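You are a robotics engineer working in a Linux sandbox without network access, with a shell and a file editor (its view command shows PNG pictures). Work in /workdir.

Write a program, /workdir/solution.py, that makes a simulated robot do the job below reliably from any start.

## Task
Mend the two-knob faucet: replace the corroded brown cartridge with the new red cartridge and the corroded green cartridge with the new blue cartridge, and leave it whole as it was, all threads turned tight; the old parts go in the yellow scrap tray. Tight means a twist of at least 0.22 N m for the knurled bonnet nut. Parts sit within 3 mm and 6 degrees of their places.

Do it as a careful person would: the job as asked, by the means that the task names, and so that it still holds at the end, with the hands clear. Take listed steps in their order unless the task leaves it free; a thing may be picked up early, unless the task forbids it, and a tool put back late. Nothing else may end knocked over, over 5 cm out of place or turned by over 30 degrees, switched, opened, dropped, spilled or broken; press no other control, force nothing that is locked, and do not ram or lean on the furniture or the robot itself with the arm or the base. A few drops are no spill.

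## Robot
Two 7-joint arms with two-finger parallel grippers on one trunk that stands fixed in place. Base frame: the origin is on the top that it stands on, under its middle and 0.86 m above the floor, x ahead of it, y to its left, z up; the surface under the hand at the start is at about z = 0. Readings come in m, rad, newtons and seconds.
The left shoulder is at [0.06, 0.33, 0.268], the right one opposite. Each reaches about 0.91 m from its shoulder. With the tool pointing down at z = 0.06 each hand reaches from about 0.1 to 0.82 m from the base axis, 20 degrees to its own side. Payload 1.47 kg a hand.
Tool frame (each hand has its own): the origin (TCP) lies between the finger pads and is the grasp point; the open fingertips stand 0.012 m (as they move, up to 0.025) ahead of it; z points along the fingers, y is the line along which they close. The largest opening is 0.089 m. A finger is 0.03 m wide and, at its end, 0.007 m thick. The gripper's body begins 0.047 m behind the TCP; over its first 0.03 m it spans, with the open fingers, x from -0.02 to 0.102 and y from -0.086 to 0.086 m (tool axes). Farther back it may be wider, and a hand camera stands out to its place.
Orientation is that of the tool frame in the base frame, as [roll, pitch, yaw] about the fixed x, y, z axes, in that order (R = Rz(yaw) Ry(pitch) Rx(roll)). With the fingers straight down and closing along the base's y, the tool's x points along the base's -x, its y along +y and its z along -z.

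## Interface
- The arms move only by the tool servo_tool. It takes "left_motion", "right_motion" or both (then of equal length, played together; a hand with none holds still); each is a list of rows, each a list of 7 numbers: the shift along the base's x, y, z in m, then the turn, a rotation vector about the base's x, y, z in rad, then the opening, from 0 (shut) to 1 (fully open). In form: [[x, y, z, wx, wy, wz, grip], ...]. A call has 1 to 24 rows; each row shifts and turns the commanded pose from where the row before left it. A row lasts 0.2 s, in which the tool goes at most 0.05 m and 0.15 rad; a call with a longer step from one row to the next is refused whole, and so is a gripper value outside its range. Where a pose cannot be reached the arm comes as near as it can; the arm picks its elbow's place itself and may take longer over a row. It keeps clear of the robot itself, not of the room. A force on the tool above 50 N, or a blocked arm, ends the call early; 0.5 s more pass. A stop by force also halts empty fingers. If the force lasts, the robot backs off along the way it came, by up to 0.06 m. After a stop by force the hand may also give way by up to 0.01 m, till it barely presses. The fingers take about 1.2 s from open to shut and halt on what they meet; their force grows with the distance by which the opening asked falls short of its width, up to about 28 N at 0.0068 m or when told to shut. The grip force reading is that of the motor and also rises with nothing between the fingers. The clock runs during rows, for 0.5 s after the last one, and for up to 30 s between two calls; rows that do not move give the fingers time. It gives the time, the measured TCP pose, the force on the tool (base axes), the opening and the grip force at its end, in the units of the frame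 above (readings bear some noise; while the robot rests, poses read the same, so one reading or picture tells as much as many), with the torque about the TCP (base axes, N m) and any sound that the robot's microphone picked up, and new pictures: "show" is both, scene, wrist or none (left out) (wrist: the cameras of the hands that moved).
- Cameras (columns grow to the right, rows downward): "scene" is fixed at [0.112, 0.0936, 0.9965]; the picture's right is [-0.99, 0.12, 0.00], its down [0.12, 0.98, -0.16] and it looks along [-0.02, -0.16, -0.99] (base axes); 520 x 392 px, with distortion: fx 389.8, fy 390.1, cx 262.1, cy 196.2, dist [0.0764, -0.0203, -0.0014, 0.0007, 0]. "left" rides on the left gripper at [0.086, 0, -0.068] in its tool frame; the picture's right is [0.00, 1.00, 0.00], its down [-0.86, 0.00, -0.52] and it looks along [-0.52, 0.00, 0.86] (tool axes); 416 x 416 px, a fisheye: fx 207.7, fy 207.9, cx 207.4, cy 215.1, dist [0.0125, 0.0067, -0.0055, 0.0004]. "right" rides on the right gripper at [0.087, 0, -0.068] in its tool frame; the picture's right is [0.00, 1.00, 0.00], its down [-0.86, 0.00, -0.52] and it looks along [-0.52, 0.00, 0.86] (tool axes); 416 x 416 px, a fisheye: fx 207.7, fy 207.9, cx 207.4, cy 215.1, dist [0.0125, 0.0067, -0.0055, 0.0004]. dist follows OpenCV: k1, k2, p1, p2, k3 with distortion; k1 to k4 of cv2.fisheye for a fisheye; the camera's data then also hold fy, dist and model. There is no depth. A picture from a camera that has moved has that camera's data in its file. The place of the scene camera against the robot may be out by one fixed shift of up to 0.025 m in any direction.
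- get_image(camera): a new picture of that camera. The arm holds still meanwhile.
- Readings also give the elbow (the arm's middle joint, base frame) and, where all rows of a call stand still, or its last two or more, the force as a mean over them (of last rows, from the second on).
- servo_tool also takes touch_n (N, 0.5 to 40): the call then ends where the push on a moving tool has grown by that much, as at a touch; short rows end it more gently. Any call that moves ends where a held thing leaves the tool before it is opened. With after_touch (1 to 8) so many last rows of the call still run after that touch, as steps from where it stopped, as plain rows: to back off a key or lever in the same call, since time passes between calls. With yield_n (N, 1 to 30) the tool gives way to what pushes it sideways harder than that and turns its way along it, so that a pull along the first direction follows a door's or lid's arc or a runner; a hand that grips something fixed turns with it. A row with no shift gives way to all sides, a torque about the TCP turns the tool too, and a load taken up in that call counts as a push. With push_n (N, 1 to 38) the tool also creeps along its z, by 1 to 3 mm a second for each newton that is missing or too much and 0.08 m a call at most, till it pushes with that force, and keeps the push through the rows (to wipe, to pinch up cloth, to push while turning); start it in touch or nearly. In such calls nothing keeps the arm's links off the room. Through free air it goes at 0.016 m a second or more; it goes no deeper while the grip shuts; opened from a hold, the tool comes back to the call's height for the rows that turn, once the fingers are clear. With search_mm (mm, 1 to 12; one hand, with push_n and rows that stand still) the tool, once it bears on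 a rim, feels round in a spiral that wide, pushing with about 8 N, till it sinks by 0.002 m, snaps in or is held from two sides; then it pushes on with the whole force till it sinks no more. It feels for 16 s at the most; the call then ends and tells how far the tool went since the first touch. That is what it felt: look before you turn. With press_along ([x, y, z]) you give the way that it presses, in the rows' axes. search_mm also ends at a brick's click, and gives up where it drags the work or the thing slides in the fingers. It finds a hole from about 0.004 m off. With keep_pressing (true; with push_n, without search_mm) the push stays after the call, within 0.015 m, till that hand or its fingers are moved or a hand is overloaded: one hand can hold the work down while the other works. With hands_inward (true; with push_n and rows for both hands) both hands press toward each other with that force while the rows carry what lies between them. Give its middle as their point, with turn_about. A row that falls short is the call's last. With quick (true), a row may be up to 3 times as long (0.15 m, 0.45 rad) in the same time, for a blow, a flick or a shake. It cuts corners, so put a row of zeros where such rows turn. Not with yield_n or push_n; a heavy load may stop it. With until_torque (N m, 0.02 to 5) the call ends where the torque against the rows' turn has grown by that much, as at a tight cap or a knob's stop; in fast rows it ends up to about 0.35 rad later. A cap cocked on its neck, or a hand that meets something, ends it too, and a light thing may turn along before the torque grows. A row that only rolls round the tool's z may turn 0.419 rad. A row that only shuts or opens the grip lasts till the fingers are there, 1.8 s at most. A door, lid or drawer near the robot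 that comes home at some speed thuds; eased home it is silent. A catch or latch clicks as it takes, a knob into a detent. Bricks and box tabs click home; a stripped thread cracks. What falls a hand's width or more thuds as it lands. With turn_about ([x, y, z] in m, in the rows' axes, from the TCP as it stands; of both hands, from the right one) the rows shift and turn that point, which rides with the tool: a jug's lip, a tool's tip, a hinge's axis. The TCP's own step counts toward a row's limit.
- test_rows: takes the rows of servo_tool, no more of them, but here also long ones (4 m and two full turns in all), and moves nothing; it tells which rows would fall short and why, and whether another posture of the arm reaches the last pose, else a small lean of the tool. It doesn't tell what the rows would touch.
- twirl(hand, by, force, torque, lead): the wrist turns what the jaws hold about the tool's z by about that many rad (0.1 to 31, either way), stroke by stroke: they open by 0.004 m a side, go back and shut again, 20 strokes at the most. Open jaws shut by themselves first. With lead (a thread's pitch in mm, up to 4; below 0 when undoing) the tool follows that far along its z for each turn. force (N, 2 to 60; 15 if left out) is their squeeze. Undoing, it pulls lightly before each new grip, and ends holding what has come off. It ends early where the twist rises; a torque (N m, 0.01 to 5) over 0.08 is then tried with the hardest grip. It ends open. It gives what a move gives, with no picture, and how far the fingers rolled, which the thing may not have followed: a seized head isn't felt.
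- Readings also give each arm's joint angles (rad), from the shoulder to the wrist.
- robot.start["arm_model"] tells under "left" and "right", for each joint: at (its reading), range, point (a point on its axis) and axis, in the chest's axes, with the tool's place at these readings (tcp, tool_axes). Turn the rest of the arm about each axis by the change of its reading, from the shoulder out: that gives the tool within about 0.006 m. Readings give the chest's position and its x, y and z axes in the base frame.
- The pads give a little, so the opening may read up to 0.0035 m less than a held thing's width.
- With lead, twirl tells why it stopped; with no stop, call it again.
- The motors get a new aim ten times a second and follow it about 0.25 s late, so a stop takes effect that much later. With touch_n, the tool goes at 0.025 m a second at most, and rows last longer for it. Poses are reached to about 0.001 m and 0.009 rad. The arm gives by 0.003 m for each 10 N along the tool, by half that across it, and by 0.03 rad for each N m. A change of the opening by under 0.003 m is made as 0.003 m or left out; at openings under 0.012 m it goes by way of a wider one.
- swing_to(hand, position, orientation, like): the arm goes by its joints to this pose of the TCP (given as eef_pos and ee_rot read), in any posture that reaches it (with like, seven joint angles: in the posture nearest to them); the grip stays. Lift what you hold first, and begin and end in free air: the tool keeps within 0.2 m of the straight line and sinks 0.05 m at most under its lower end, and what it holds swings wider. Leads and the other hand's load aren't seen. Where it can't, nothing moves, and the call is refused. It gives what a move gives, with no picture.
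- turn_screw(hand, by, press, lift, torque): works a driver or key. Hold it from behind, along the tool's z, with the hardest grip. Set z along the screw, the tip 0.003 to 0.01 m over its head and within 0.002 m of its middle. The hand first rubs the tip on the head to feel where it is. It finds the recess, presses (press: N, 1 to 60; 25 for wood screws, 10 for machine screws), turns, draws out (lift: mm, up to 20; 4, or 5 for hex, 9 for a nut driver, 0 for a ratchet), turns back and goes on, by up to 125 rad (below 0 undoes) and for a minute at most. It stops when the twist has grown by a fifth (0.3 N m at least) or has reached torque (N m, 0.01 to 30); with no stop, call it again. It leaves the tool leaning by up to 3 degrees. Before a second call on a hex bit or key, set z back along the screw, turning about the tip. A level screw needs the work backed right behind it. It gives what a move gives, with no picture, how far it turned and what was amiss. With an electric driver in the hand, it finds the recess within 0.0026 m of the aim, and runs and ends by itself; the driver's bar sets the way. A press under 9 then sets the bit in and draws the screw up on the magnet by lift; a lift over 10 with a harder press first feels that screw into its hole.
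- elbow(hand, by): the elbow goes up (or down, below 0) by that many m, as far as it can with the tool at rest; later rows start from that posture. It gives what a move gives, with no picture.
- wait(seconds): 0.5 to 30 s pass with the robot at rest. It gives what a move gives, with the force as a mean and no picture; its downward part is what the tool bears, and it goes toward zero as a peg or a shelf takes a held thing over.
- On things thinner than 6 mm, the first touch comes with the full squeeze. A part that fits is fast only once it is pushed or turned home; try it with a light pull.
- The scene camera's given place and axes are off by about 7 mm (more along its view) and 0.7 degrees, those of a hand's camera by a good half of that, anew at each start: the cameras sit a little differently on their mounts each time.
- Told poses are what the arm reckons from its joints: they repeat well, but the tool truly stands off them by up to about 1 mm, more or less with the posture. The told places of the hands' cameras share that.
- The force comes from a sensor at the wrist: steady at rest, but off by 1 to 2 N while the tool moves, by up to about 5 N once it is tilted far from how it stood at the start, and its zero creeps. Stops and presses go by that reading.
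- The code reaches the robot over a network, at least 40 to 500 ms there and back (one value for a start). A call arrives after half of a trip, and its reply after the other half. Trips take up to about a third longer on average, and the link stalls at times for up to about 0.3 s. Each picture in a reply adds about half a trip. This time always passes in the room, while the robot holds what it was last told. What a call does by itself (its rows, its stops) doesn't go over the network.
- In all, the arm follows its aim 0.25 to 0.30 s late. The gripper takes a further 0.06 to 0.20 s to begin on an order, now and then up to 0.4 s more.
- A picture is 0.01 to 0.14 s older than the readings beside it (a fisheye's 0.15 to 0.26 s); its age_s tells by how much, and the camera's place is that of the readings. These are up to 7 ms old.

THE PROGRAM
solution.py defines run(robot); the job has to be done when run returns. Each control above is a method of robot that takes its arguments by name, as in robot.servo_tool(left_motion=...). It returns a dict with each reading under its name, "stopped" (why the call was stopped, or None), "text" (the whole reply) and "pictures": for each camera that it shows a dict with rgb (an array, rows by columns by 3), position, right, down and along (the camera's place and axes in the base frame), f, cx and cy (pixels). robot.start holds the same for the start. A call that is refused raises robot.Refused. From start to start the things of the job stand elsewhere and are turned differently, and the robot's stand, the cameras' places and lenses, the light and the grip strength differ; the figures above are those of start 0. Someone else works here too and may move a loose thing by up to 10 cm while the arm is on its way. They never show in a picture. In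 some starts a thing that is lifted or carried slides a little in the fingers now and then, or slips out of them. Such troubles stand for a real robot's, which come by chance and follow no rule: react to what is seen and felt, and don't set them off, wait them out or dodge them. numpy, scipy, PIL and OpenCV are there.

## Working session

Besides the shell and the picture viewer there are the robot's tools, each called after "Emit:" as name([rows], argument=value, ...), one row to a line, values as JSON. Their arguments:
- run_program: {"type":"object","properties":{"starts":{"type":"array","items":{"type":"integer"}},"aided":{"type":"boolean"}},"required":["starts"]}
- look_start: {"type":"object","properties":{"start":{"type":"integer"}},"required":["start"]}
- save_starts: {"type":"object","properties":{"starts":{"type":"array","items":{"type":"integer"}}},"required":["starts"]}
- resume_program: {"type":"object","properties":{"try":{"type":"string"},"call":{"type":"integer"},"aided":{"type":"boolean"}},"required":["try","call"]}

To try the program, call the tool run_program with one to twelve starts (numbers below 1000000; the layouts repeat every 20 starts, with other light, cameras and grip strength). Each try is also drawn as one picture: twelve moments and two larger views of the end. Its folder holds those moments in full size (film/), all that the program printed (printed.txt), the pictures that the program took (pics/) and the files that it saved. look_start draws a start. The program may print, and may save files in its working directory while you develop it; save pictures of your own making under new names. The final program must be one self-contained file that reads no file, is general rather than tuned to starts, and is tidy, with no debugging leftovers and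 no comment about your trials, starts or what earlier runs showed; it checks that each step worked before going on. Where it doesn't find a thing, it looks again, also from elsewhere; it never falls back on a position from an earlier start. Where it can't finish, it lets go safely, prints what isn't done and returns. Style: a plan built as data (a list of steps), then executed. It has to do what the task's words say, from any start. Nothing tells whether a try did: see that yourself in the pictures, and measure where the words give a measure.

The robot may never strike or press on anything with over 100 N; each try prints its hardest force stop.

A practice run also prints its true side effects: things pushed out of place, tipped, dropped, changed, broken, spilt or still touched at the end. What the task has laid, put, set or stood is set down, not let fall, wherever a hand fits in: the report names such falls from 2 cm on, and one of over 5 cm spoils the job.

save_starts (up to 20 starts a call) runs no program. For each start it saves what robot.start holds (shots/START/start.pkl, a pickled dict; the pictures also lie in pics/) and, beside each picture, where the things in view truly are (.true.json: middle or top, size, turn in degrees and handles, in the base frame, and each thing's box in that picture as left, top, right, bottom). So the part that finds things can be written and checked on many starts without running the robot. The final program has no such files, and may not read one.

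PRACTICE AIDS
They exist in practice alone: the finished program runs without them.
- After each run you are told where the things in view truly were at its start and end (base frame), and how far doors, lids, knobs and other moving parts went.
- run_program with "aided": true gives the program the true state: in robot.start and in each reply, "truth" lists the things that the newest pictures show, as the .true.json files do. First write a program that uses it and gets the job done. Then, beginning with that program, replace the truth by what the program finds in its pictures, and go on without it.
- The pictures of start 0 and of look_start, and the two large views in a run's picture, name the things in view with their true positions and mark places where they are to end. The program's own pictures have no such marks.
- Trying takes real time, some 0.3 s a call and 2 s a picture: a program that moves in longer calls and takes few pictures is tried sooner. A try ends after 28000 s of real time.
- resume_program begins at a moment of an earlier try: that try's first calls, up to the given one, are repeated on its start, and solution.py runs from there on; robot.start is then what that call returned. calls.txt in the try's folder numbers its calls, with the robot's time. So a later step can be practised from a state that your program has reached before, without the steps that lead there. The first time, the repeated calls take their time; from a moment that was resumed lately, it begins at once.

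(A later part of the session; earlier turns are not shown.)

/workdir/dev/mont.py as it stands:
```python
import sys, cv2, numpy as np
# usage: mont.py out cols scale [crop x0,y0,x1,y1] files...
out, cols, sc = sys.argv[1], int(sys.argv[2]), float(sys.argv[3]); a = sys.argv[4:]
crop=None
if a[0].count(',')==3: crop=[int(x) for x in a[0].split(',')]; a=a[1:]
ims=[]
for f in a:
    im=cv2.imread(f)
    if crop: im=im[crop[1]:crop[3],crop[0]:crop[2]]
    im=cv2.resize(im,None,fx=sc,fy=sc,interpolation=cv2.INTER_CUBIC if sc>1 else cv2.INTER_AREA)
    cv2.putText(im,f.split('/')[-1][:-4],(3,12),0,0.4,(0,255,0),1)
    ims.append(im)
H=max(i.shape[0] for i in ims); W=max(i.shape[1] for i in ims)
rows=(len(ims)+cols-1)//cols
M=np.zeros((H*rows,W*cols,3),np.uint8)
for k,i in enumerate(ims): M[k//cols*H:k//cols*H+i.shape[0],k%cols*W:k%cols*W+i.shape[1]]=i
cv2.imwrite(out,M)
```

Emit:
resume_program(try="006_start0", call=91, aided=true)

```text
start 0: the program ran to its end; ended at 332 s after 46 calls; force stops 0; side effects: none; picture: runs/007_start0/film.png
truly, at the start (base frame, m): new red cartridge middle [0.096, -0.238, 0.01], turned -89.0 degrees; new blue cartridge middle [0.134, -0.143, 0.03], turned 150.0 degrees; chrome spout cover middle [0.251, 0.02, 0.096], turned -90.0 degrees; red faucet knob middle [0.285, 0.071, 0.106], turned -90.0 degrees; blue faucet knob middle [0.285, -0.031, 0.106], turned -90.0 degrees; scrap top [0.295, 0.228, 0.016], turned -90.0 degrees; yellow scrap tray middle [0.295, 0.228, 0.023], turned -90.0 degrees; shaker start key middle [0.41, 0.065, 0.035], slid to -0.0 (shut 0.0, open 0.003); shaker cradle middle [0.455, 0.048, 0.049], turned to -0.0 degrees (shut 0.0, open 8.0); faucet body middle [0.285, 0.02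, 0.045], turned -90.0 degrees; brush washer key middle [0.41, -0.12, 0.038], slid to -0.0 (shut 0.0, open 0.003); battery charger middle [0.493, 0.2, 0.024], turned -90.0 degrees; rechargeable battery middle [0.486, 0.004, 0.058], turned 0.0 degrees; brush washer plug middle [0.676, 0.16, 0.192], turned -90.0 degrees; battery charger plug middle [0.676, 0.22, 0.192], turned -90.0 degrees; polish shaker middle [0.448, 0.04, 0.03], turned -90.0 degrees
truly, at the end (base frame, m): new red cartridge middle [0.096, -0.238, 0.01], turned -89.0 degrees; new blue cartridge middle [0.132, -0.143, 0.03], turned 150.0 degrees; chrome spout cover middle [0.307, -0.36, 0.052], turned -90.0 degrees; knurled bonnet nut middle [0.284, 0.068, 0.075], turned -91.0 degrees; knurled bonnet nut middle [0.23, -0.161, 0.021], turned 22.0 degrees; red faucet knob middle [0.286, -0.196, 0.028], turned -91.0 degrees; blue faucet knob middle [0.286, -0.125, 0.028], turned -90.0 degrees; corroded brown cartridge middle [0.284, 0.068, 0.082], turned -90.0 degrees; corroded green cartridge middle [0.29, 0.209, 0.046], turned -90.0 degrees; scrap top [0.293, 0.225, 0.016], turned -90.0 degrees; beaker middle [0.21, -0.47, 0.043], turned 0.0 degrees; nail lamp timer key middle [0.448, 0.438, 0.086], slid to -0.0 (shut 0.0, open 0.003); brush washer key middle [0.41, -0.12, 0.038], slid to -0.0 (shut 0.0, open 0.003); faucet body middle [0.283, 0.017, 0.045], turned -91.0 degrees; faucet repair board middle [0.243, 0.017, 0.02], turned -90.0 degrees; nail lamp middle [0.433, 0.41, 0.042], turned -90.0 degrees
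truly, parts that move: shaker start key slides from 0 (shut) to 3 (open) mm: -0 at the start, -0 to -0 on the way, -0 at the end; shaker cradle turns from 0 (shut) to 8 (open) degrees: -0 at the start, -0 to -0 on the way, -0 at the end; brush washer key slides from 0 (shut) to 3 (open) mm: -0 at the start, -0 to -0 on the way, -0 at the end; nail lamp timer key slides from 0 (shut) to 3 (open) mm: -0 at the start, -0 to -0 on the way, -0 at the end; charger switch turns from 0 (shut) to 50 (open) degrees: -0 at the start, -0 to -0 on the way, -0 at the end
[3.14, 0.002, 3.142] F [0.3, -0.2, 0.2] T [0.05, 0.02, 0.0] gap 0.015 28.5 stop  []
pull t 299.8 [0.2834, -0.034, 0.1093] [3.14, 0.002, 3.142] F [0.1, -0.2, -0.2] T [0.04, 0.0, 0.0] gap 0.015 27.8 stop  []
pull t 300.7 [0.2833, -0.034, 0.1113] [3.138, 0.003, 3.142] F [0.0, -0.3, -0.2] T [0.05, 0.0, -0.01] gap 0.015 27.8 stop  []
pull t 301.6 [0.2834, -0.034, 0.1134] [3.14, 0.002, 3.142] F [0.0, -0.3, -0.3] T [0.05, -0.01, 0.0] gap 0.015 27.8 stop  []
pull t 302.5 [0.2835, -0.0339, 0.115] [3.14, 0.002, 3.142] F [0.2, -0.4, -0.2] T [0.06, 0.02, -0.01] gap 0.015 27.8 stop  []
pull t 303.4 [0.2836, -0.0337, 0.1171] [3.14, 0.002, 3.142] F [0.1, -0.1, -0.2] T [0.02, 0.0, -0.01] gap 0.015 28.0 stop  []
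pull t 304.3 [0.2836, -0.0337, 0.1191] [3.138, 0.003, 3.142] F [0.5, 0.3, -1.1] T [0.08, -0.01, -0.02] gap 0.015 28.1 stop  []
pull t 305.1 [0.2835, -0.0337, 0.1191] [3.138, 0.003, 3.142] F [1.1, 1.4, -5.4] T [0.08, -0.05, -0.02] gap 0.015 28.3 stop  []
pull t 306.0 [0.2836, -0.0334, 0.1218] [3.138, 0.003, 3.142] F [0.1, 0.0, -4.5] T [0.13, 0.0, 0.0] gap 0.015 27.8 stop  []
up t 307.4 [0.2827, -0.0358, 0.1612] [-3.14, 0.002, -3.14] F [0.2, -0.4, -0.3] T [0.06, 0.02, 0.0] gap 0.015 27.5 stop  []
    corroded green cartridge [0.282, -0.036, 0.136] -90.0 0 [0.106, 0.166]
    faucet body [0.283, 0.017, 0.045] -91.0 0 [0.014, 0.076]
 t 311.3 [0.2901, 0.2107, 0.1604] [-3.141, 0.0, -3.141] F [0.4, -0.4, -0.2] T [0.08, 0.05, -0.01] gap 0.015 27.8 stop  []
 t 312.4 [0.2897, 0.2101, 0.085] [3.138, 0.002, -3.14] F [0.3, -0.3, 0.2] T [0.06, 0.03, 0.0] gap 0.015 27.9 stop  []
set t 314.0 [0.2899, 0.2091, 0.0709] [3.14, 0.0, -3.141] F [-0.2, -0.4, 0.9] T [0.03, -0.02, 0.0] gap 0.015 27.7 stop stopped in row 1 (right hand): the force on the tool changed by as much as was asked; the  []
    corroded green cartridge [0.29, 0.209, 0.046] -90.0 0 [0.016, 0.076]
 t 324.7 [0.18, -0.1427, 0.0605] [-3.135, -0.003, 3.141] F [0.3, -0.4, 0.1] T [0.06, 0.03, -0.01] gap 0.0884 0.0 stop  []
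 t 325.9 [0.1502, -0.1429, 0.0445] [3.136, 0.0, 3.14] F [0.2, -0.5, 0.2] T [0.08, 0.02, 0.0] gap 0.0884 0.0 stop  []
 t 329.5 [0.1799, -0.2372, 0.0988] [3.14, -0.004, -3.142] F [0.0, -0.1, 0.1] T [0.01, -0.01, -0.01] gap 0.0884 0.0 stop  []
 t 330.4 [0.1785, -0.2372, 0.087] [-3.138, 0.0, 3.142] F [0.4, -0.1, -0.1] T [0.03, 0.03, -0.01] gap 0.0884 0.2 stop  ['right hand out of reach, approached as far as the arm can: row 1 (row 1: joint 2, 4 at its end (1 is at the shoulder); short by 0.007 m and 0.0 rad)']
```

```bash
cd /workdir; cat runs/007_start0/printed.txt;  python3 dev/mont.py dev/m.png 5 1.0 58,40,358,380 $(ls runs/007_start0/pics/*_right.png | tail -n 10)
```

```text
up t 282.0 [0.282, -0.0343, 0.1613] [-3.135, -0.005, -2.784] F [0.2, -0.2, -0.4] T [0.02, 0.02, 0.0] gap 0.0377 27.9 stop  []
    knurled bonnet nut [0.284, 0.067, 0.075] -91.0 0 [0.066, 0.083]
    knurled bonnet nut [0.283, -0.035, 0.144] 43.0 1 [0.136, 0.153]
set t 286.6 [0.2301, -0.1606, 0.0373] [3.14, 0.0, 3.138] F [0.0, -0.8, 1.2] T [-0.01, 0.04, -0.01] gap 0.0377 27.3 stop stopped in row 1 (right hand): the force on the tool changed by as much as was asked; the  []
    knurled bonnet nut [0.284, 0.067, 0.075] -91.0 0 [0.066, 0.083]
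    knurled bonnet nut [0.23, -0.161, 0.021] 22.0 0 [0.012, 0.029]
down t 297.2 [0.2835, -0.0338, 0.1072] [3.14, 0.002, 3.142] F [0.1, -0.3, 0.2] T [0.05, 0.01, 0.0] gap 0.0357 0.1 stop  []
shut t 298.9 [0.2836, -0.0338, 0.1072] [3.14, 0.002, 3.142] F [0.3, -0.2, 0.2] T [0.05, 0.02, 0.0] gap 0.015 28.5 stop  []
pull t 299.8 [0.2834, -0.034, 0.1093] [3.14, 0.002, 3.142] F [0.1, -0.2, -0.2] T [0.04, 0.0, 0.0] gap 0.015 27.8 stop  []
pull t 300.7 [0.2833, -0.034, 0.1113] [3.138, 0.003, 3.142] F [0.0, -0.3, -0.2] T [0.05, 0.0, -0.01] gap 0.015 27.8 stop  []
pull t 301.6 [0.2834, -0.034, 0.1134] [3.14, 0.002, 3.142] F [0.0, -0.3, -0.3] T [0.05, -0.01, 0.0] gap 0.015 27.8 stop  []
pull t 302.5 [0.2835, -0.0339, 0.115] [3.14, 0.002, 3.142] F [0.2, -0.4, -0.2] T [0.06, 0.02, -0.01] gap 0.015 27.8 stop  []
pull t 303.4 [0.2836, -0.0337, 0.1171] [3.14, 0.002, 3.142] F [0.1, -0.1, -0.2] T [0.02, 0.0, -0.01] gap 0.015 28.0 stop  []
pull t 304.3 [0.2836, -0.0337, 0.1191] [3.138, 0.003, 3.142] F [0.5, 0.3, -1.1] T [0.08, -0.01, -0.02] gap 0.015 28.1 stop  []
pull t 305.1 [0.2835, -0.0337, 0.1191] [3.138, 0.003, 3.142] F [1.1, 1.4, -5.4] T [0.08, -0.05, -0.02] gap 0.015 28.3 stop  []
pull t 306.0 [0.2836, -0.0334, 0.1218] [3.138, 0.003, 3.142] F [0.1, 0.0, -4.5] T [0.13, 0.0, 0.0] gap 0.015 27.8 stop  []
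up t 307.4 [0.2827, -0.0358, 0.1612] [-3.14, 0.002, -3.14] F [0.2, -0.4, -0.3] T [0.06, 0.02, 0.0] gap 0.015 27.5 stop  []
    corroded green cartridge [0.282, -0.036, 0.136] -90.0 0 [0.106, 0.166]
    faucet body [0.283, 0.017, 0.045] -91.0 0 [0.014, 0.076]
 t 311.3 [0.2901, 0.2107, 0.1604] [-3.141, 0.0, -3.141] F [0.4, -0.4, -0.2] T [0.08, 0.05, -0.01] gap 0.015 27.8 stop  []
 t 312.4 [0.2897, 0.2101, 0.085] [3.138, 0.002, -3.14] F [0.3, -0.3, 0.2] T [0.06, 0.03, 0.0] gap 0.015 27.9 stop  []
set t 314.0 [0.2899, 0.2091, 0.0709] [3.14, 0.0, -3.141] F [-0.2, -0.4, 0.9] T [0.03, -0.02, 0.0] gap 0.015 27.7 stop stopped in row 1 (right hand): the force on the tool changed by as much as was asked; the  []
    corroded green cartridge [0.29, 0.209, 0.046] -90.0 0 [0.016, 0.076]
 t 324.7 [0.18, -0.1427, 0.0605] [-3.135, -0.003, 3.141] F [0.3, -0.4, 0.1] T [0.06, 0.03, -0.01] gap 0.0884 0.0 stop  []
 t 325.9 [0.1502, -0.1429, 0.0445] [3.136, 0.0, 3.14] F [0.2, -0.5, 0.2] T [0.08, 0.02, 0.0] gap 0.0884 0.0 stop  []
 t 329.5 [0.1799, -0.2372, 0.0988] [3.14, -0.004, -3.142] F [0.0, -0.1, 0.1] T [0.01, -0.01, -0.01] gap 0.0884 0.0 stop  []
 t 330.4 [0.1785, -0.2372, 0.087] [-3.138, 0.0, 3.142] F [0.4, -0.1, -0.1] T [0.03, 0.03, -0.01] gap 0.0884 0.2 stop  ['right hand out of reach, approached as far as the arm can: row 1 (row 1: joint 2, 4 at its end (1 is at the shoulder); short by 0.007 m and 0.0 rad)']
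```

View /workdir/dev/m.png

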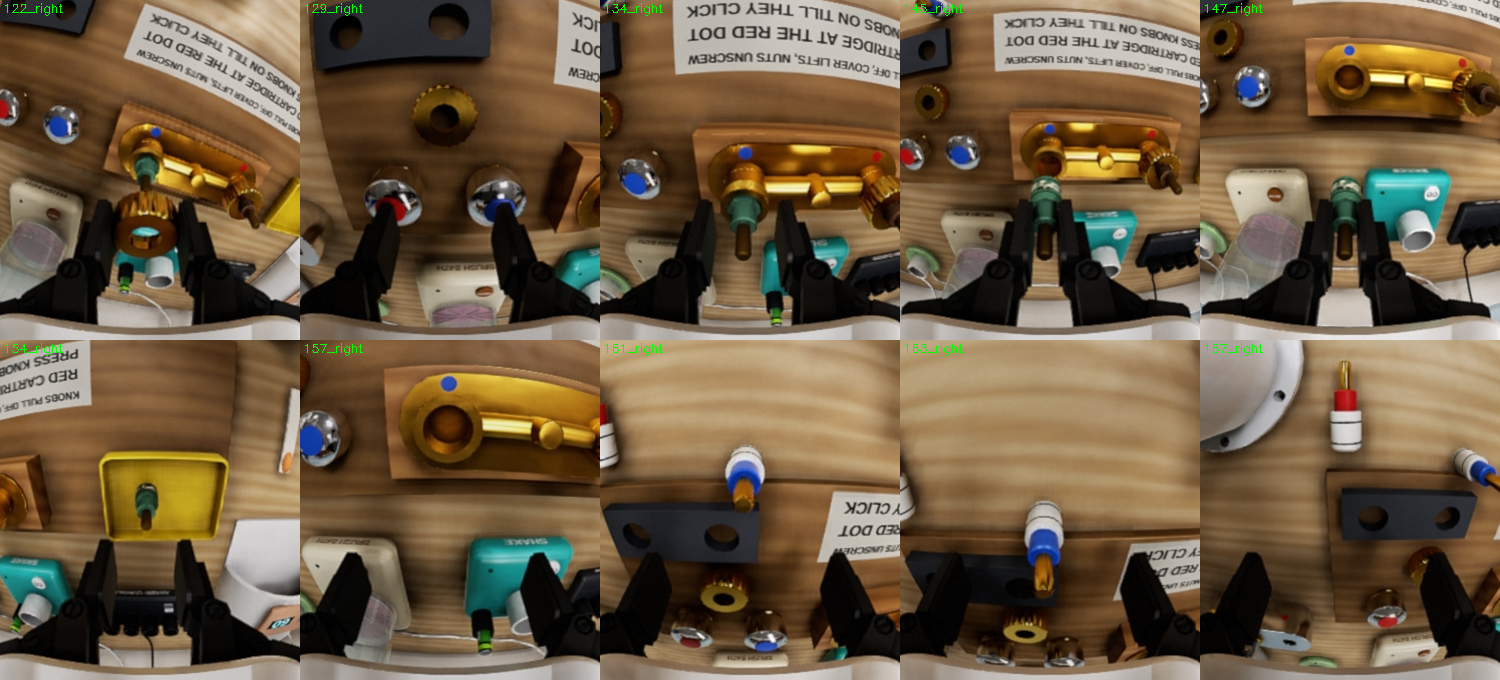

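```bash
cd /workdir; python3 -c "
import json, numpy as np
from collections import defaultdict
allr=defaultdict(set); sz={}
for i in range(20):
    names={}
    for c in ['scene','left','right']:
        for t in json.load(open(f'shots/{i}/pics/000_{c}.true.json'))['things']:
            names[t['name']]=t
    F=(np.array(names['red faucet knob']['centre'])+names['blue faucet knob']['centre'])/2
    for n,t in names.items():
        if 'centre' in t and 'cartr' not in n:
            d=np.array(t['centre'])-[F[0],F[1],0]
            allr[n].add(tuple(np.round(d,3).tolist())); sz[n]=(t.get('size'),t.get('yaw'))
    print(i,F[:2],[(n[4:7],np.round(np.array(t['centre'])[:2]-F[:2],3).tolist(),t['tilt']) for n,t in names.items() if 'cartr' in n])
for n in allr: print(n,sz[n],sorted(allr[n])[:5])
"; cat runs/007_start0/calls.txt | sed -n '92,100p'; ls -la --time-style=full-iso runs/007_start0 | head -20
```

```text
0 [0.285 0.02 ] [('red', [-0.189, -0.258], 90), ('blu', [-0.151, -0.163], 0)]
1 [0.335 0.07 ] [('red', [-0.15, -0.27], 0), ('blu', [-0.188, -0.205], 90)]
2 [0.285 0.07 ] [('red', [-0.062, -0.268], 0), ('blu', [-0.155, -0.233], 0)]
3 [0.335 0.12 ] [('red', [0.043, -0.125], 0), ('blu', [-0.152, -0.082], 0)]
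4 [ 0.335 -0.03 ] [('red', [0.088, -0.121], 50), ('blu', [-0.186, -0.193], 90)]
5 [0.285 0.02 ] [('red', [-0.042, -0.316], 90), ('blu', [-0.065, -0.16], 0)]
6 [ 0.335 -0.03 ] [('red', [-0.069, -0.149], 0), ('blu', [0.007, -0.197], 0)]
7 [ 0.285 -0.08 ] [('red', [-0.185, 0.004], 90), ('blu', [0.087, -0.113], 51)]
8 [ 0.335 -0.03 ] [('red', [-0.065, -0.188], 0), ('blu', [-0.028, -0.115], 0)]
9 [0.335 0.02 ] [('red', [-0.125, -0.008], 0), ('blu', [-0.18, -0.079], 90)]
10 [0.335 0.12 ] [('red', [-0.15, -0.094], 0), ('blu', [-0.038, -0.119], 0)]
11 [ 0.335 -0.03 ] [('red', [-0.112, -0.132], 0), ('blu', [-0.038, -0.117], 0)]
12 [0.335 0.02 ] [('red', [-0.183, -0.101], 90), ('blu', [-0.067, -0.133], 0)]
13 [ 0.335 -0.03 ] [('red', [-0.029, -0.217], 0), ('blu', [-0.136, -0.111], 0)]
14 [ 0.285 -0.03 ] [('red', [0.056, -0.021], 0), ('blu', [-0.006, -0.146], 0)]
15 [ 0.335 -0.03 ] [('red', [-0.07, -0.185], 0), ('blu', [-0.108, -0.133], 0)]
16 [0.285 0.07 ] [('red', [-0.187, -0.211], 90), ('blu', [-0.038, -0.172], 0)]
17 [0.285 0.07 ] [('red', [-0.151, -0.079], 0), ('blu', [0.022, -0.206], 0)]
18 [ 0.285 -0.03 ] [('red', [-0.153, -0.082], 0), ('blu', [0.049, -0.114], 0)]
19 [0.285 0.02 ] [('red', [-0.053, -0.203], 0), ('blu', [0.071, -0.051], 0)]
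chrome spout cover ([0.156, 0.123, 0.104], -90.0) [(-0.034, 0.0, 0.096)]
red faucet knob ([0.041, 0.041, 0.032], -90.0) [(0.0, 0.051, 0.106)]
blue faucet knob ([0.041, 0.041, 0.032], -90.0) [(0.0, -0.051, 0.106)]
yellow scrap tray ([0.11, 0.085, 0.022], -90.0) [(-0.026, 0.147, 0.023), (0.01, 0.208, 0.023)]
shaker start key (None, None) [(0.125, 0.045, 0.035)]
shaker cradle (None, None) [(0.17, 0.028, 0.049)]
faucet body ([0.16, 0.058, 0.062], -90.0) [(0.0, 0.0, 0.045)]
brush washer key (None, None) [(0.125, -0.14, 0.038)]
battery charger ([0.132, 0.085, 0.047], -90.0) [(0.208, 0.18, 0.024)]
rechargeable battery ([0.014, 0.014, 0.048], 0.0) [(0.201, -0.016, 0.058)]
brush washer plug ([0.028, 0.04, 0.028], -90.0) [(0.391, 0.14, 0.192)]
battery charger plug ([0.028, 0.04, 0.028], -90.0) [(0.391, 0.2, 0.192)]
polish shaker ([0.11, 0.115, 0.059], -90.0) [(0.163, 0.02, 0.03)]
brush washer ([0.11, 0.145, 0.145], -90.0) [(0.178, -0.16, 0.073)]
toothbrush dock plug ([0.028, 0.04, 0.028], -90.0) [(0.391, -0.26, 0.192)]
water flosser plug ([0.028, 0.04, 0.028], -90.0) [(0.391, -0.32, 0.192)]
charger switch (None, None) [(0.18, 0.22, 0.027)]
faucet repair board ([0.54, 0.2, 0.04], -90.0) [(-0.04, -0.0, 0.02)]
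nail lamp timer key (None, None) [(0.163, 0.418, 0.086)]
gel nail swatch ([0.093, 0.016, 0.008], 0.0) [(-0.063, 0.34, 0.004)]
flosser wand ([0.019, 0.097, 0.122], -90.0) [(0.136, -0.51, 0.126)]
flosser switch (None, None) [(0.157, -0.455, 0.038)]
toothbrush dock ([0.08, 0.08, 0.042], -90.0) [(0.255, -0.32, 0.021)]
toothbrush dock cord (None, None) [(0.362, -0.279, 0.06)]
water flosser ([0.11, 0.108, 0.175], -90.0) [(0.216, -0.48, 0.088)]
nail lamp ([0.192, 0.205, 0.083], -90.0) [(0.148, 0.39, 0.042)]
water flosser cord (None, None) [(0.35, -0.38, 0.048)]
battery charger cord (None, None) [(0.347, 0.193, 0.059)]
92 282.0 s servo_tool
93 282.2 s get_image
94 283.8 s servo_tool
95 285.1 s servo_tool
96 286.6 s servo_tool
97 287.9 s servo_tool
98 289.0 s servo_tool
99 290.0 s servo_tool
100 290.2 s get_image
total 6564
drwxr-xr-x 4 agent agent    4096 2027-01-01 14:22:24.376354302 +0000 .
drwxr-xr-x 8 agent agent    4096 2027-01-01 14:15:01.352333123 +0000 ..
-rw-r--r-- 1 agent agent    2897 1970-01-01 00:00:00.000000000 +0000 calls.txt
drwxr-xr-x 2 agent agent    4096 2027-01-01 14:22:24.360354302 +0000 film
-rw-r--r-- 1 agent agent 1404035 1970-01-01 00:00:00.000000000 +0000 film.png
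drwxr-xr-x 2 agent agent    4096 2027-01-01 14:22:02.070371647 +0000 pics
-rw-r--r-- 1 agent agent    3273 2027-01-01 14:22:01.230771196 +0000 printed.txt
-rw-r--r-- 1 agent agent  525274 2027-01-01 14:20:59.470515566 +0000 snap001_nut_up.pkl
-rw-r--r-- 1 agent agent  525915 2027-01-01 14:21:11.587291031 +0000 snap002_nut_set.pkl
-rw-r--r-- 1 agent agent  525920 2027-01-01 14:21:18.390935840 +0000 snap003_old.pkl
-rw-r--r-- 1 agent agent  525920 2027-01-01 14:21:34.352217844 +0000 snap004_old_up.pkl
-rw-r--r-- 1 agent agent  525920 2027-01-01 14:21:36.635751437 +0000 snap005_bore.pkl
-rw-r--r-- 1 agent agent  526703 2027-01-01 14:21:46.356206141 +0000 snap006_tray.pkl
-rw-r--r-- 1 agent agent  526703 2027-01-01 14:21:50.026003340 +0000 snap007_bore.pkl
-rw-r--r-- 1 agent agent  526684 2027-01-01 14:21:55.134492722 +0000 snap008_new.pkl
-rw-r--r-- 1 agent agent  526850 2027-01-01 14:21:56.957896549 +0000 snap009_new.pkl
-rw-r--r-- 1 agent agent  527167 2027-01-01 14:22:02.085471080 +0000 snap010_new.pkl
-rw-r--r-- 1 agent agent    4552 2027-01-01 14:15:01.357988008 +0000 solution.py
```

```bash
cd /workdir; cat > dev/core.py <<'EOF'
import math

import cv2
import numpy as np
from scipy.optimize import least_squares
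from scipy.spatial.transform import Rotation

FULL_GAP = 0.0887
UP = np.array([0.0, 0.0, 1.0])
DOWN = np.diag([-1.0, 1.0, -1.0])       # fingers down, closing along y, camera towards the robot


class Trouble(Exception):
    """A step did not work."""


# ---------------------------------------------------------------- geometry

def vec(*values):
    return np.array(values, float)


def unit(v):
    return np.asarray(v, float) / np.linalg.norm(v)


def turn(axis, angle):
    """The rotation matrix about a unit axis."""
    x, y, z = axis
    k = np.array([[0, -z, y], [z, 0, -x], [-y, x, 0]], float)
    return np.eye(3) + math.sin(angle) * k + (1 - math.cos(angle)) * (k @ k)


def rotvec(matrix):
    return Rotation.from_matrix(matrix).as_rotvec()


def down(yaw):
    """Fingers straight down, turned by yaw about the vertical."""
    return turn(UP, yaw) @ DOWN


def at_height(point, z):
    return vec(point[0], point[1], z)


def tip_reach(gap):
    """How far the fingertips stand ahead of the TCP at this opening."""
    return math.sqrt(0.055 ** 2 - (gap / 2 - 0.009) ** 2) - 0.030


# ---------------------------------------------------------------- kinematics

class Chain:
    """Forward and inverse kinematics of one arm."""

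    def __init__(self, model, chest):
        self.at = np.array(model["at"])
        self.low, self.high = np.array(model["range"]).T
        self.points = np.array(model["point"]) + chest
        self.axes = np.array([unit(a) for a in model["axis"]])
        self.tcp = np.array(model["tcp"]) + chest
        self.rot = Rotation.from_matrix(np.array(model["tool_axes"]).T).as_matrix()

    def forward(self, q):
        """The tool's place and axes, and each joint's point and axis."""
        rot, shift = np.eye(3), np.zeros(3)
        points, axes = np.empty((7, 3)), np.empty((7, 3))
        for i in range(7):
            points[i], axes[i] = rot @ self.points[i] + shift, rot @ self.axes[i]
            step = turn(axes[i], q[i] - self.at[i])
            rot, shift = step @ rot, step @ (shift - points[i]) + points[i]
        return rot @ self.tcp + shift, rot @ self.rot, points, axes

    def solve(self, pos, rot, q, rounds=30):
        """Joint angles near q that give this pose, or None."""
        q = np.array(q, float)
        for _ in range(rounds):
            p, r, points, axes = self.forward(q)
            error = np.concatenate([pos - p, 0.25 * rotvec(rot @ r.T)])
            size = np.linalg.norm(error)
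            if size < 4e-4:
                return q
            jac = np.vstack([np.cross(axes, p - points).T, 0.25 * axes.T])
            error *= min(1.0, 0.12 / size)
            step = jac.T @ np.linalg.solve(jac @ jac.T + 2e-4 * np.eye(6), error)
            q = np.clip(q + step, self.low + 0.04, self.high - 0.04)
        return None

    def margin(self, q):
        return float(np.min(np.minimum(q - self.low, self.high - q)))

    def posture(self, pos, rot):
        """The plain elbow-up posture for a pose, or None."""
        wrist = pos - 0.22 * rot[:, 2] - self.points[0]
        q = vec(math.atan2(wrist[1], wrist[0]) * self.axes[0][2], -0.3, 0, 2.1, 0, 1.3, 0)
        _, r, _, axes = self.forward(q)
        level = rot[:, 1] - axes[6] * (rot[:, 1] @ axes[6])
        q[6] = math.atan2(np.cross(r[:, 1], level) @ axes[6], r[:, 1] @ level)
        return self.solve(pos, rot, np.clip(q, self.low + 0.05, self.high - 0.05), rounds=50)

    def follow(self, q, poses):
        """The postures along a list of poses, from q on; None where one is out of reach."""
        postures = []
        pos, rot = self.forward(q)[:2]
        for goal, goal_rot in poses:
            spin = rotvec(goal_rot @ rot.T)
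            count = max(1, math.ceil(np.linalg.norm(goal - pos) / 0.1), math.ceil(np.linalg.norm(spin) / 0.5))
            for part in np.arange(1, count + 1) / count:
                q = self.solve(pos + part * (goal - pos), Rotation.from_rotvec(part * spin).as_matrix() @ rot, q, 12)
                if q is None:
                    return None
                postures.append(q)
            pos, rot = goal, goal_rot
        return postures


# ---------------------------------------------------------------- the arms

class Arm:
    """One arm: its readings, the pose that it was last told, and its moves."""

    def __init__(self, robot, readings, side):
        self.robot, self.readings, self.side = robot, readings, side
        self.chain = Chain(readings["arm_model"][side], np.array(readings["chest position"]))
        self.opening = min(1.0, self.gap / FULL_GAP)
        self.resume()

    pos = property(lambda self: np.array(self.readings[self.side + "_eef_pos"]))
    rot = property(lambda self: Rotation.from_euler("xyz", self.readings[self.side + "_ee_rot"]).as_matrix())
    force = property(lambda self: np.array(self.readings[self.side + "_wrist_force"]))
    torque = property(lambda self: np.array(self.readings[self.side + "_ft_torque"]))
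    gap = property(lambda self: self.readings[self.side + "_finger_gap"])
    joints = property(lambda self: np.array(self.readings[self.side + "_joint angles"]))

    def resume(self):
        """Take the measured pose as the one last told."""
        self.aim, self.aim_rot = self.pos, self.rot

    def call(self, control, **arguments):
        reply = getattr(self.robot, control)(**arguments)
        self.readings.update(reply)
        return reply

    def play(self, rows, **options):
        """Run rows of servo_tool and keep track of the pose that they ask for."""
        for first in range(0, len(rows), 24):
            part = np.array(rows[first:first + 24], float)
            reply = self.call("servo_tool", **{self.side + "_motion": part.tolist()}, **options)
            self.opening = float(part[-1, 6])
            if reply["stopped"] or "out of reach" in reply["text"] or {"yield_n", "push_n"} & set(options):
                self.resume()
                if reply["stopped"] or "out of reach" in reply["text"]:
                    break
                continue
            for row in part:
                self.aim = self.aim + row[:3]
                self.aim_rot = Rotation.from_rotvec(row[3:6]).as_matrix() @ self.aim_rot
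        return reply

    def rows_to(self, poses, opening, step):
        rows, pos, rot = [], self.aim, self.aim_rot
        for goal, goal_rot in poses:
            shift, spin = goal - pos, rotvec(goal_rot @ rot.T)
            count = max(1, math.ceil(np.linalg.norm(shift) / step), math.ceil(np.linalg.norm(spin) / 0.145))
            rows += [[*(shift / count), *(spin / count), opening]] * count
            pos, rot = goal, goal_rot
        return rows

    def path(self, poses, gap=None, step=0.04, **options):
        """Go in straight lines through these poses."""
        opening = self.opening if gap is None else min(1.0, gap / FULL_GAP)
        return self.play(self.rows_to(poses, opening, step), **options)

    def move(self, pos, rot=None, **options):
        return self.path([(np.array(pos, float), self.aim_rot if rot is None else rot)], **options)

    def shift(self, by, **options):
        return self.move(self.aim + by, **options)

    def jaws(self, gap):
        return self.play([[0, 0, 0, 0, 0, 0, min(1.0, gap / FULL_GAP)]])

    def swing(self, pos, rot, posture):
        reply = self.call("swing_to", hand=self.side, position=pos.tolist(),
                          orientation=Rotation.from_matrix(rot).as_euler("xyz").tolist(), like=posture.tolist())
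        self.resume()
        return reply

    def picture(self):
        return self.call("get_image", camera=self.side)["pictures"][self.side]
EOF
cat > dev/dbg.py <<'EOF'

import pickle, time
np.set_printoptions(precision=4, suppress=True, linewidth=200)
def say(a, tag=''):
    l=a.readings; h=a.side
    print(tag,h[0],'t',l['time'],a.pos,'e',np.round((a.aim-a.pos)*1000,1),np.round(rotvec(a.aim_rot@a.rot.T),3),'F',a.force,'T',a.torque,'g',a.gap,(l['stopped'] or '')[:100],[x for x in l['text'].split('\n') if not x.startswith(('left_','right_','chest','time','stopped','taken')) and 'joints allow' not in x] or '')
TRUTH={}
def tr(readings,*ks):
    for v in readings.get('truth',[]):
        TRUTH[v['name']]=v
        if any(k in v['name'] for k in ks): print('   ',v['name'],v.get('centre'),v.get('yaw'),v.get('tilt'),v.get('foot_top_z'))
EOF
cat > dev/exp6.py <<'EOF'
def run(robot):
    t0=time.time()
    rd=dict(robot.start); tr(rd)
    L,R=Arm(robot,rd,'left'),Arm(robot,rd,'right')
    kn={'left':vec(*TRUTH['red faucet knob']['centre']),'right':vec(*TRUTH['blue faucet knob']['centre'])}
    for W,H in ((R,L),(L,R)):
        s=1 if H is L else -1
        Rw=down(s*math.pi/2); Rh=turn((1,0,0),-s*0.45)@down(-s*math.pi/2)
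        edge=Rh@vec(0.015,0,0.025)
        ph=at_height(kn[H.side],0.122)-edge
        for a,p,r in ((H,ph+vec(0,s*0.05,0.1),Rh),(W,at_height(kn[W.side],0.21)+vec(0,-s*0.03,0),Rw)):
            q=a.chain.posture(p,r); print(q)
            a.swing(p,r,q); say(a,'swung'); print(a.joints)
        H.move(ph+vec(0,0,0.008),Rh,gap=0.0); say(H)
        H.shift(vec(0,0,-0.02),touch_n=3); say(H,'touch')
        W.path([(at_height(kn[W.side],0.17),Rw),(at_height(kn[W.side],0.118),Rw)],gap=0.056); say(W)
        H.shift(vec(0,0,-0.007),step=0.003); say(H,'press')
        W.jaws(0); say(W,'shut')
        for i in range(10):
            W.shift(vec(0,0,0.002)); say(W,'pull'); print('     H',H.force,H.pos)
            if i>1 and W.force[2]>-3: break
        W.shift(vec(0,0,0.03)); say(W,'up')
        H.shift(vec(0,s*0.01,0.03)); H.shift(vec(0,s*0.1,0.05))
        W.picture(); tr(rd,'knob','cartr')
        W.move(at_height(kn[W.side],0.135),Rw)
        W.shift(vec(0,0,-0.03),touch_n=3); say(W,'touch')
        for i in range(8):
            W.shift(vec(0,0,-0.002)); say(W,'push')
            if W.force[2]>32: break
        W.move(W.pos); W.jaws(0.056); W.shift(vec(0,0,0.1)); W.shift(vec(0,-s*0.05,0)); W.picture(); tr(rd,'knob')
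    print('real',time.time()-t0)
EOF
cat dev/core.py dev/dbg.py dev/exp6.py > solution.py
```

```text
(no output)
```

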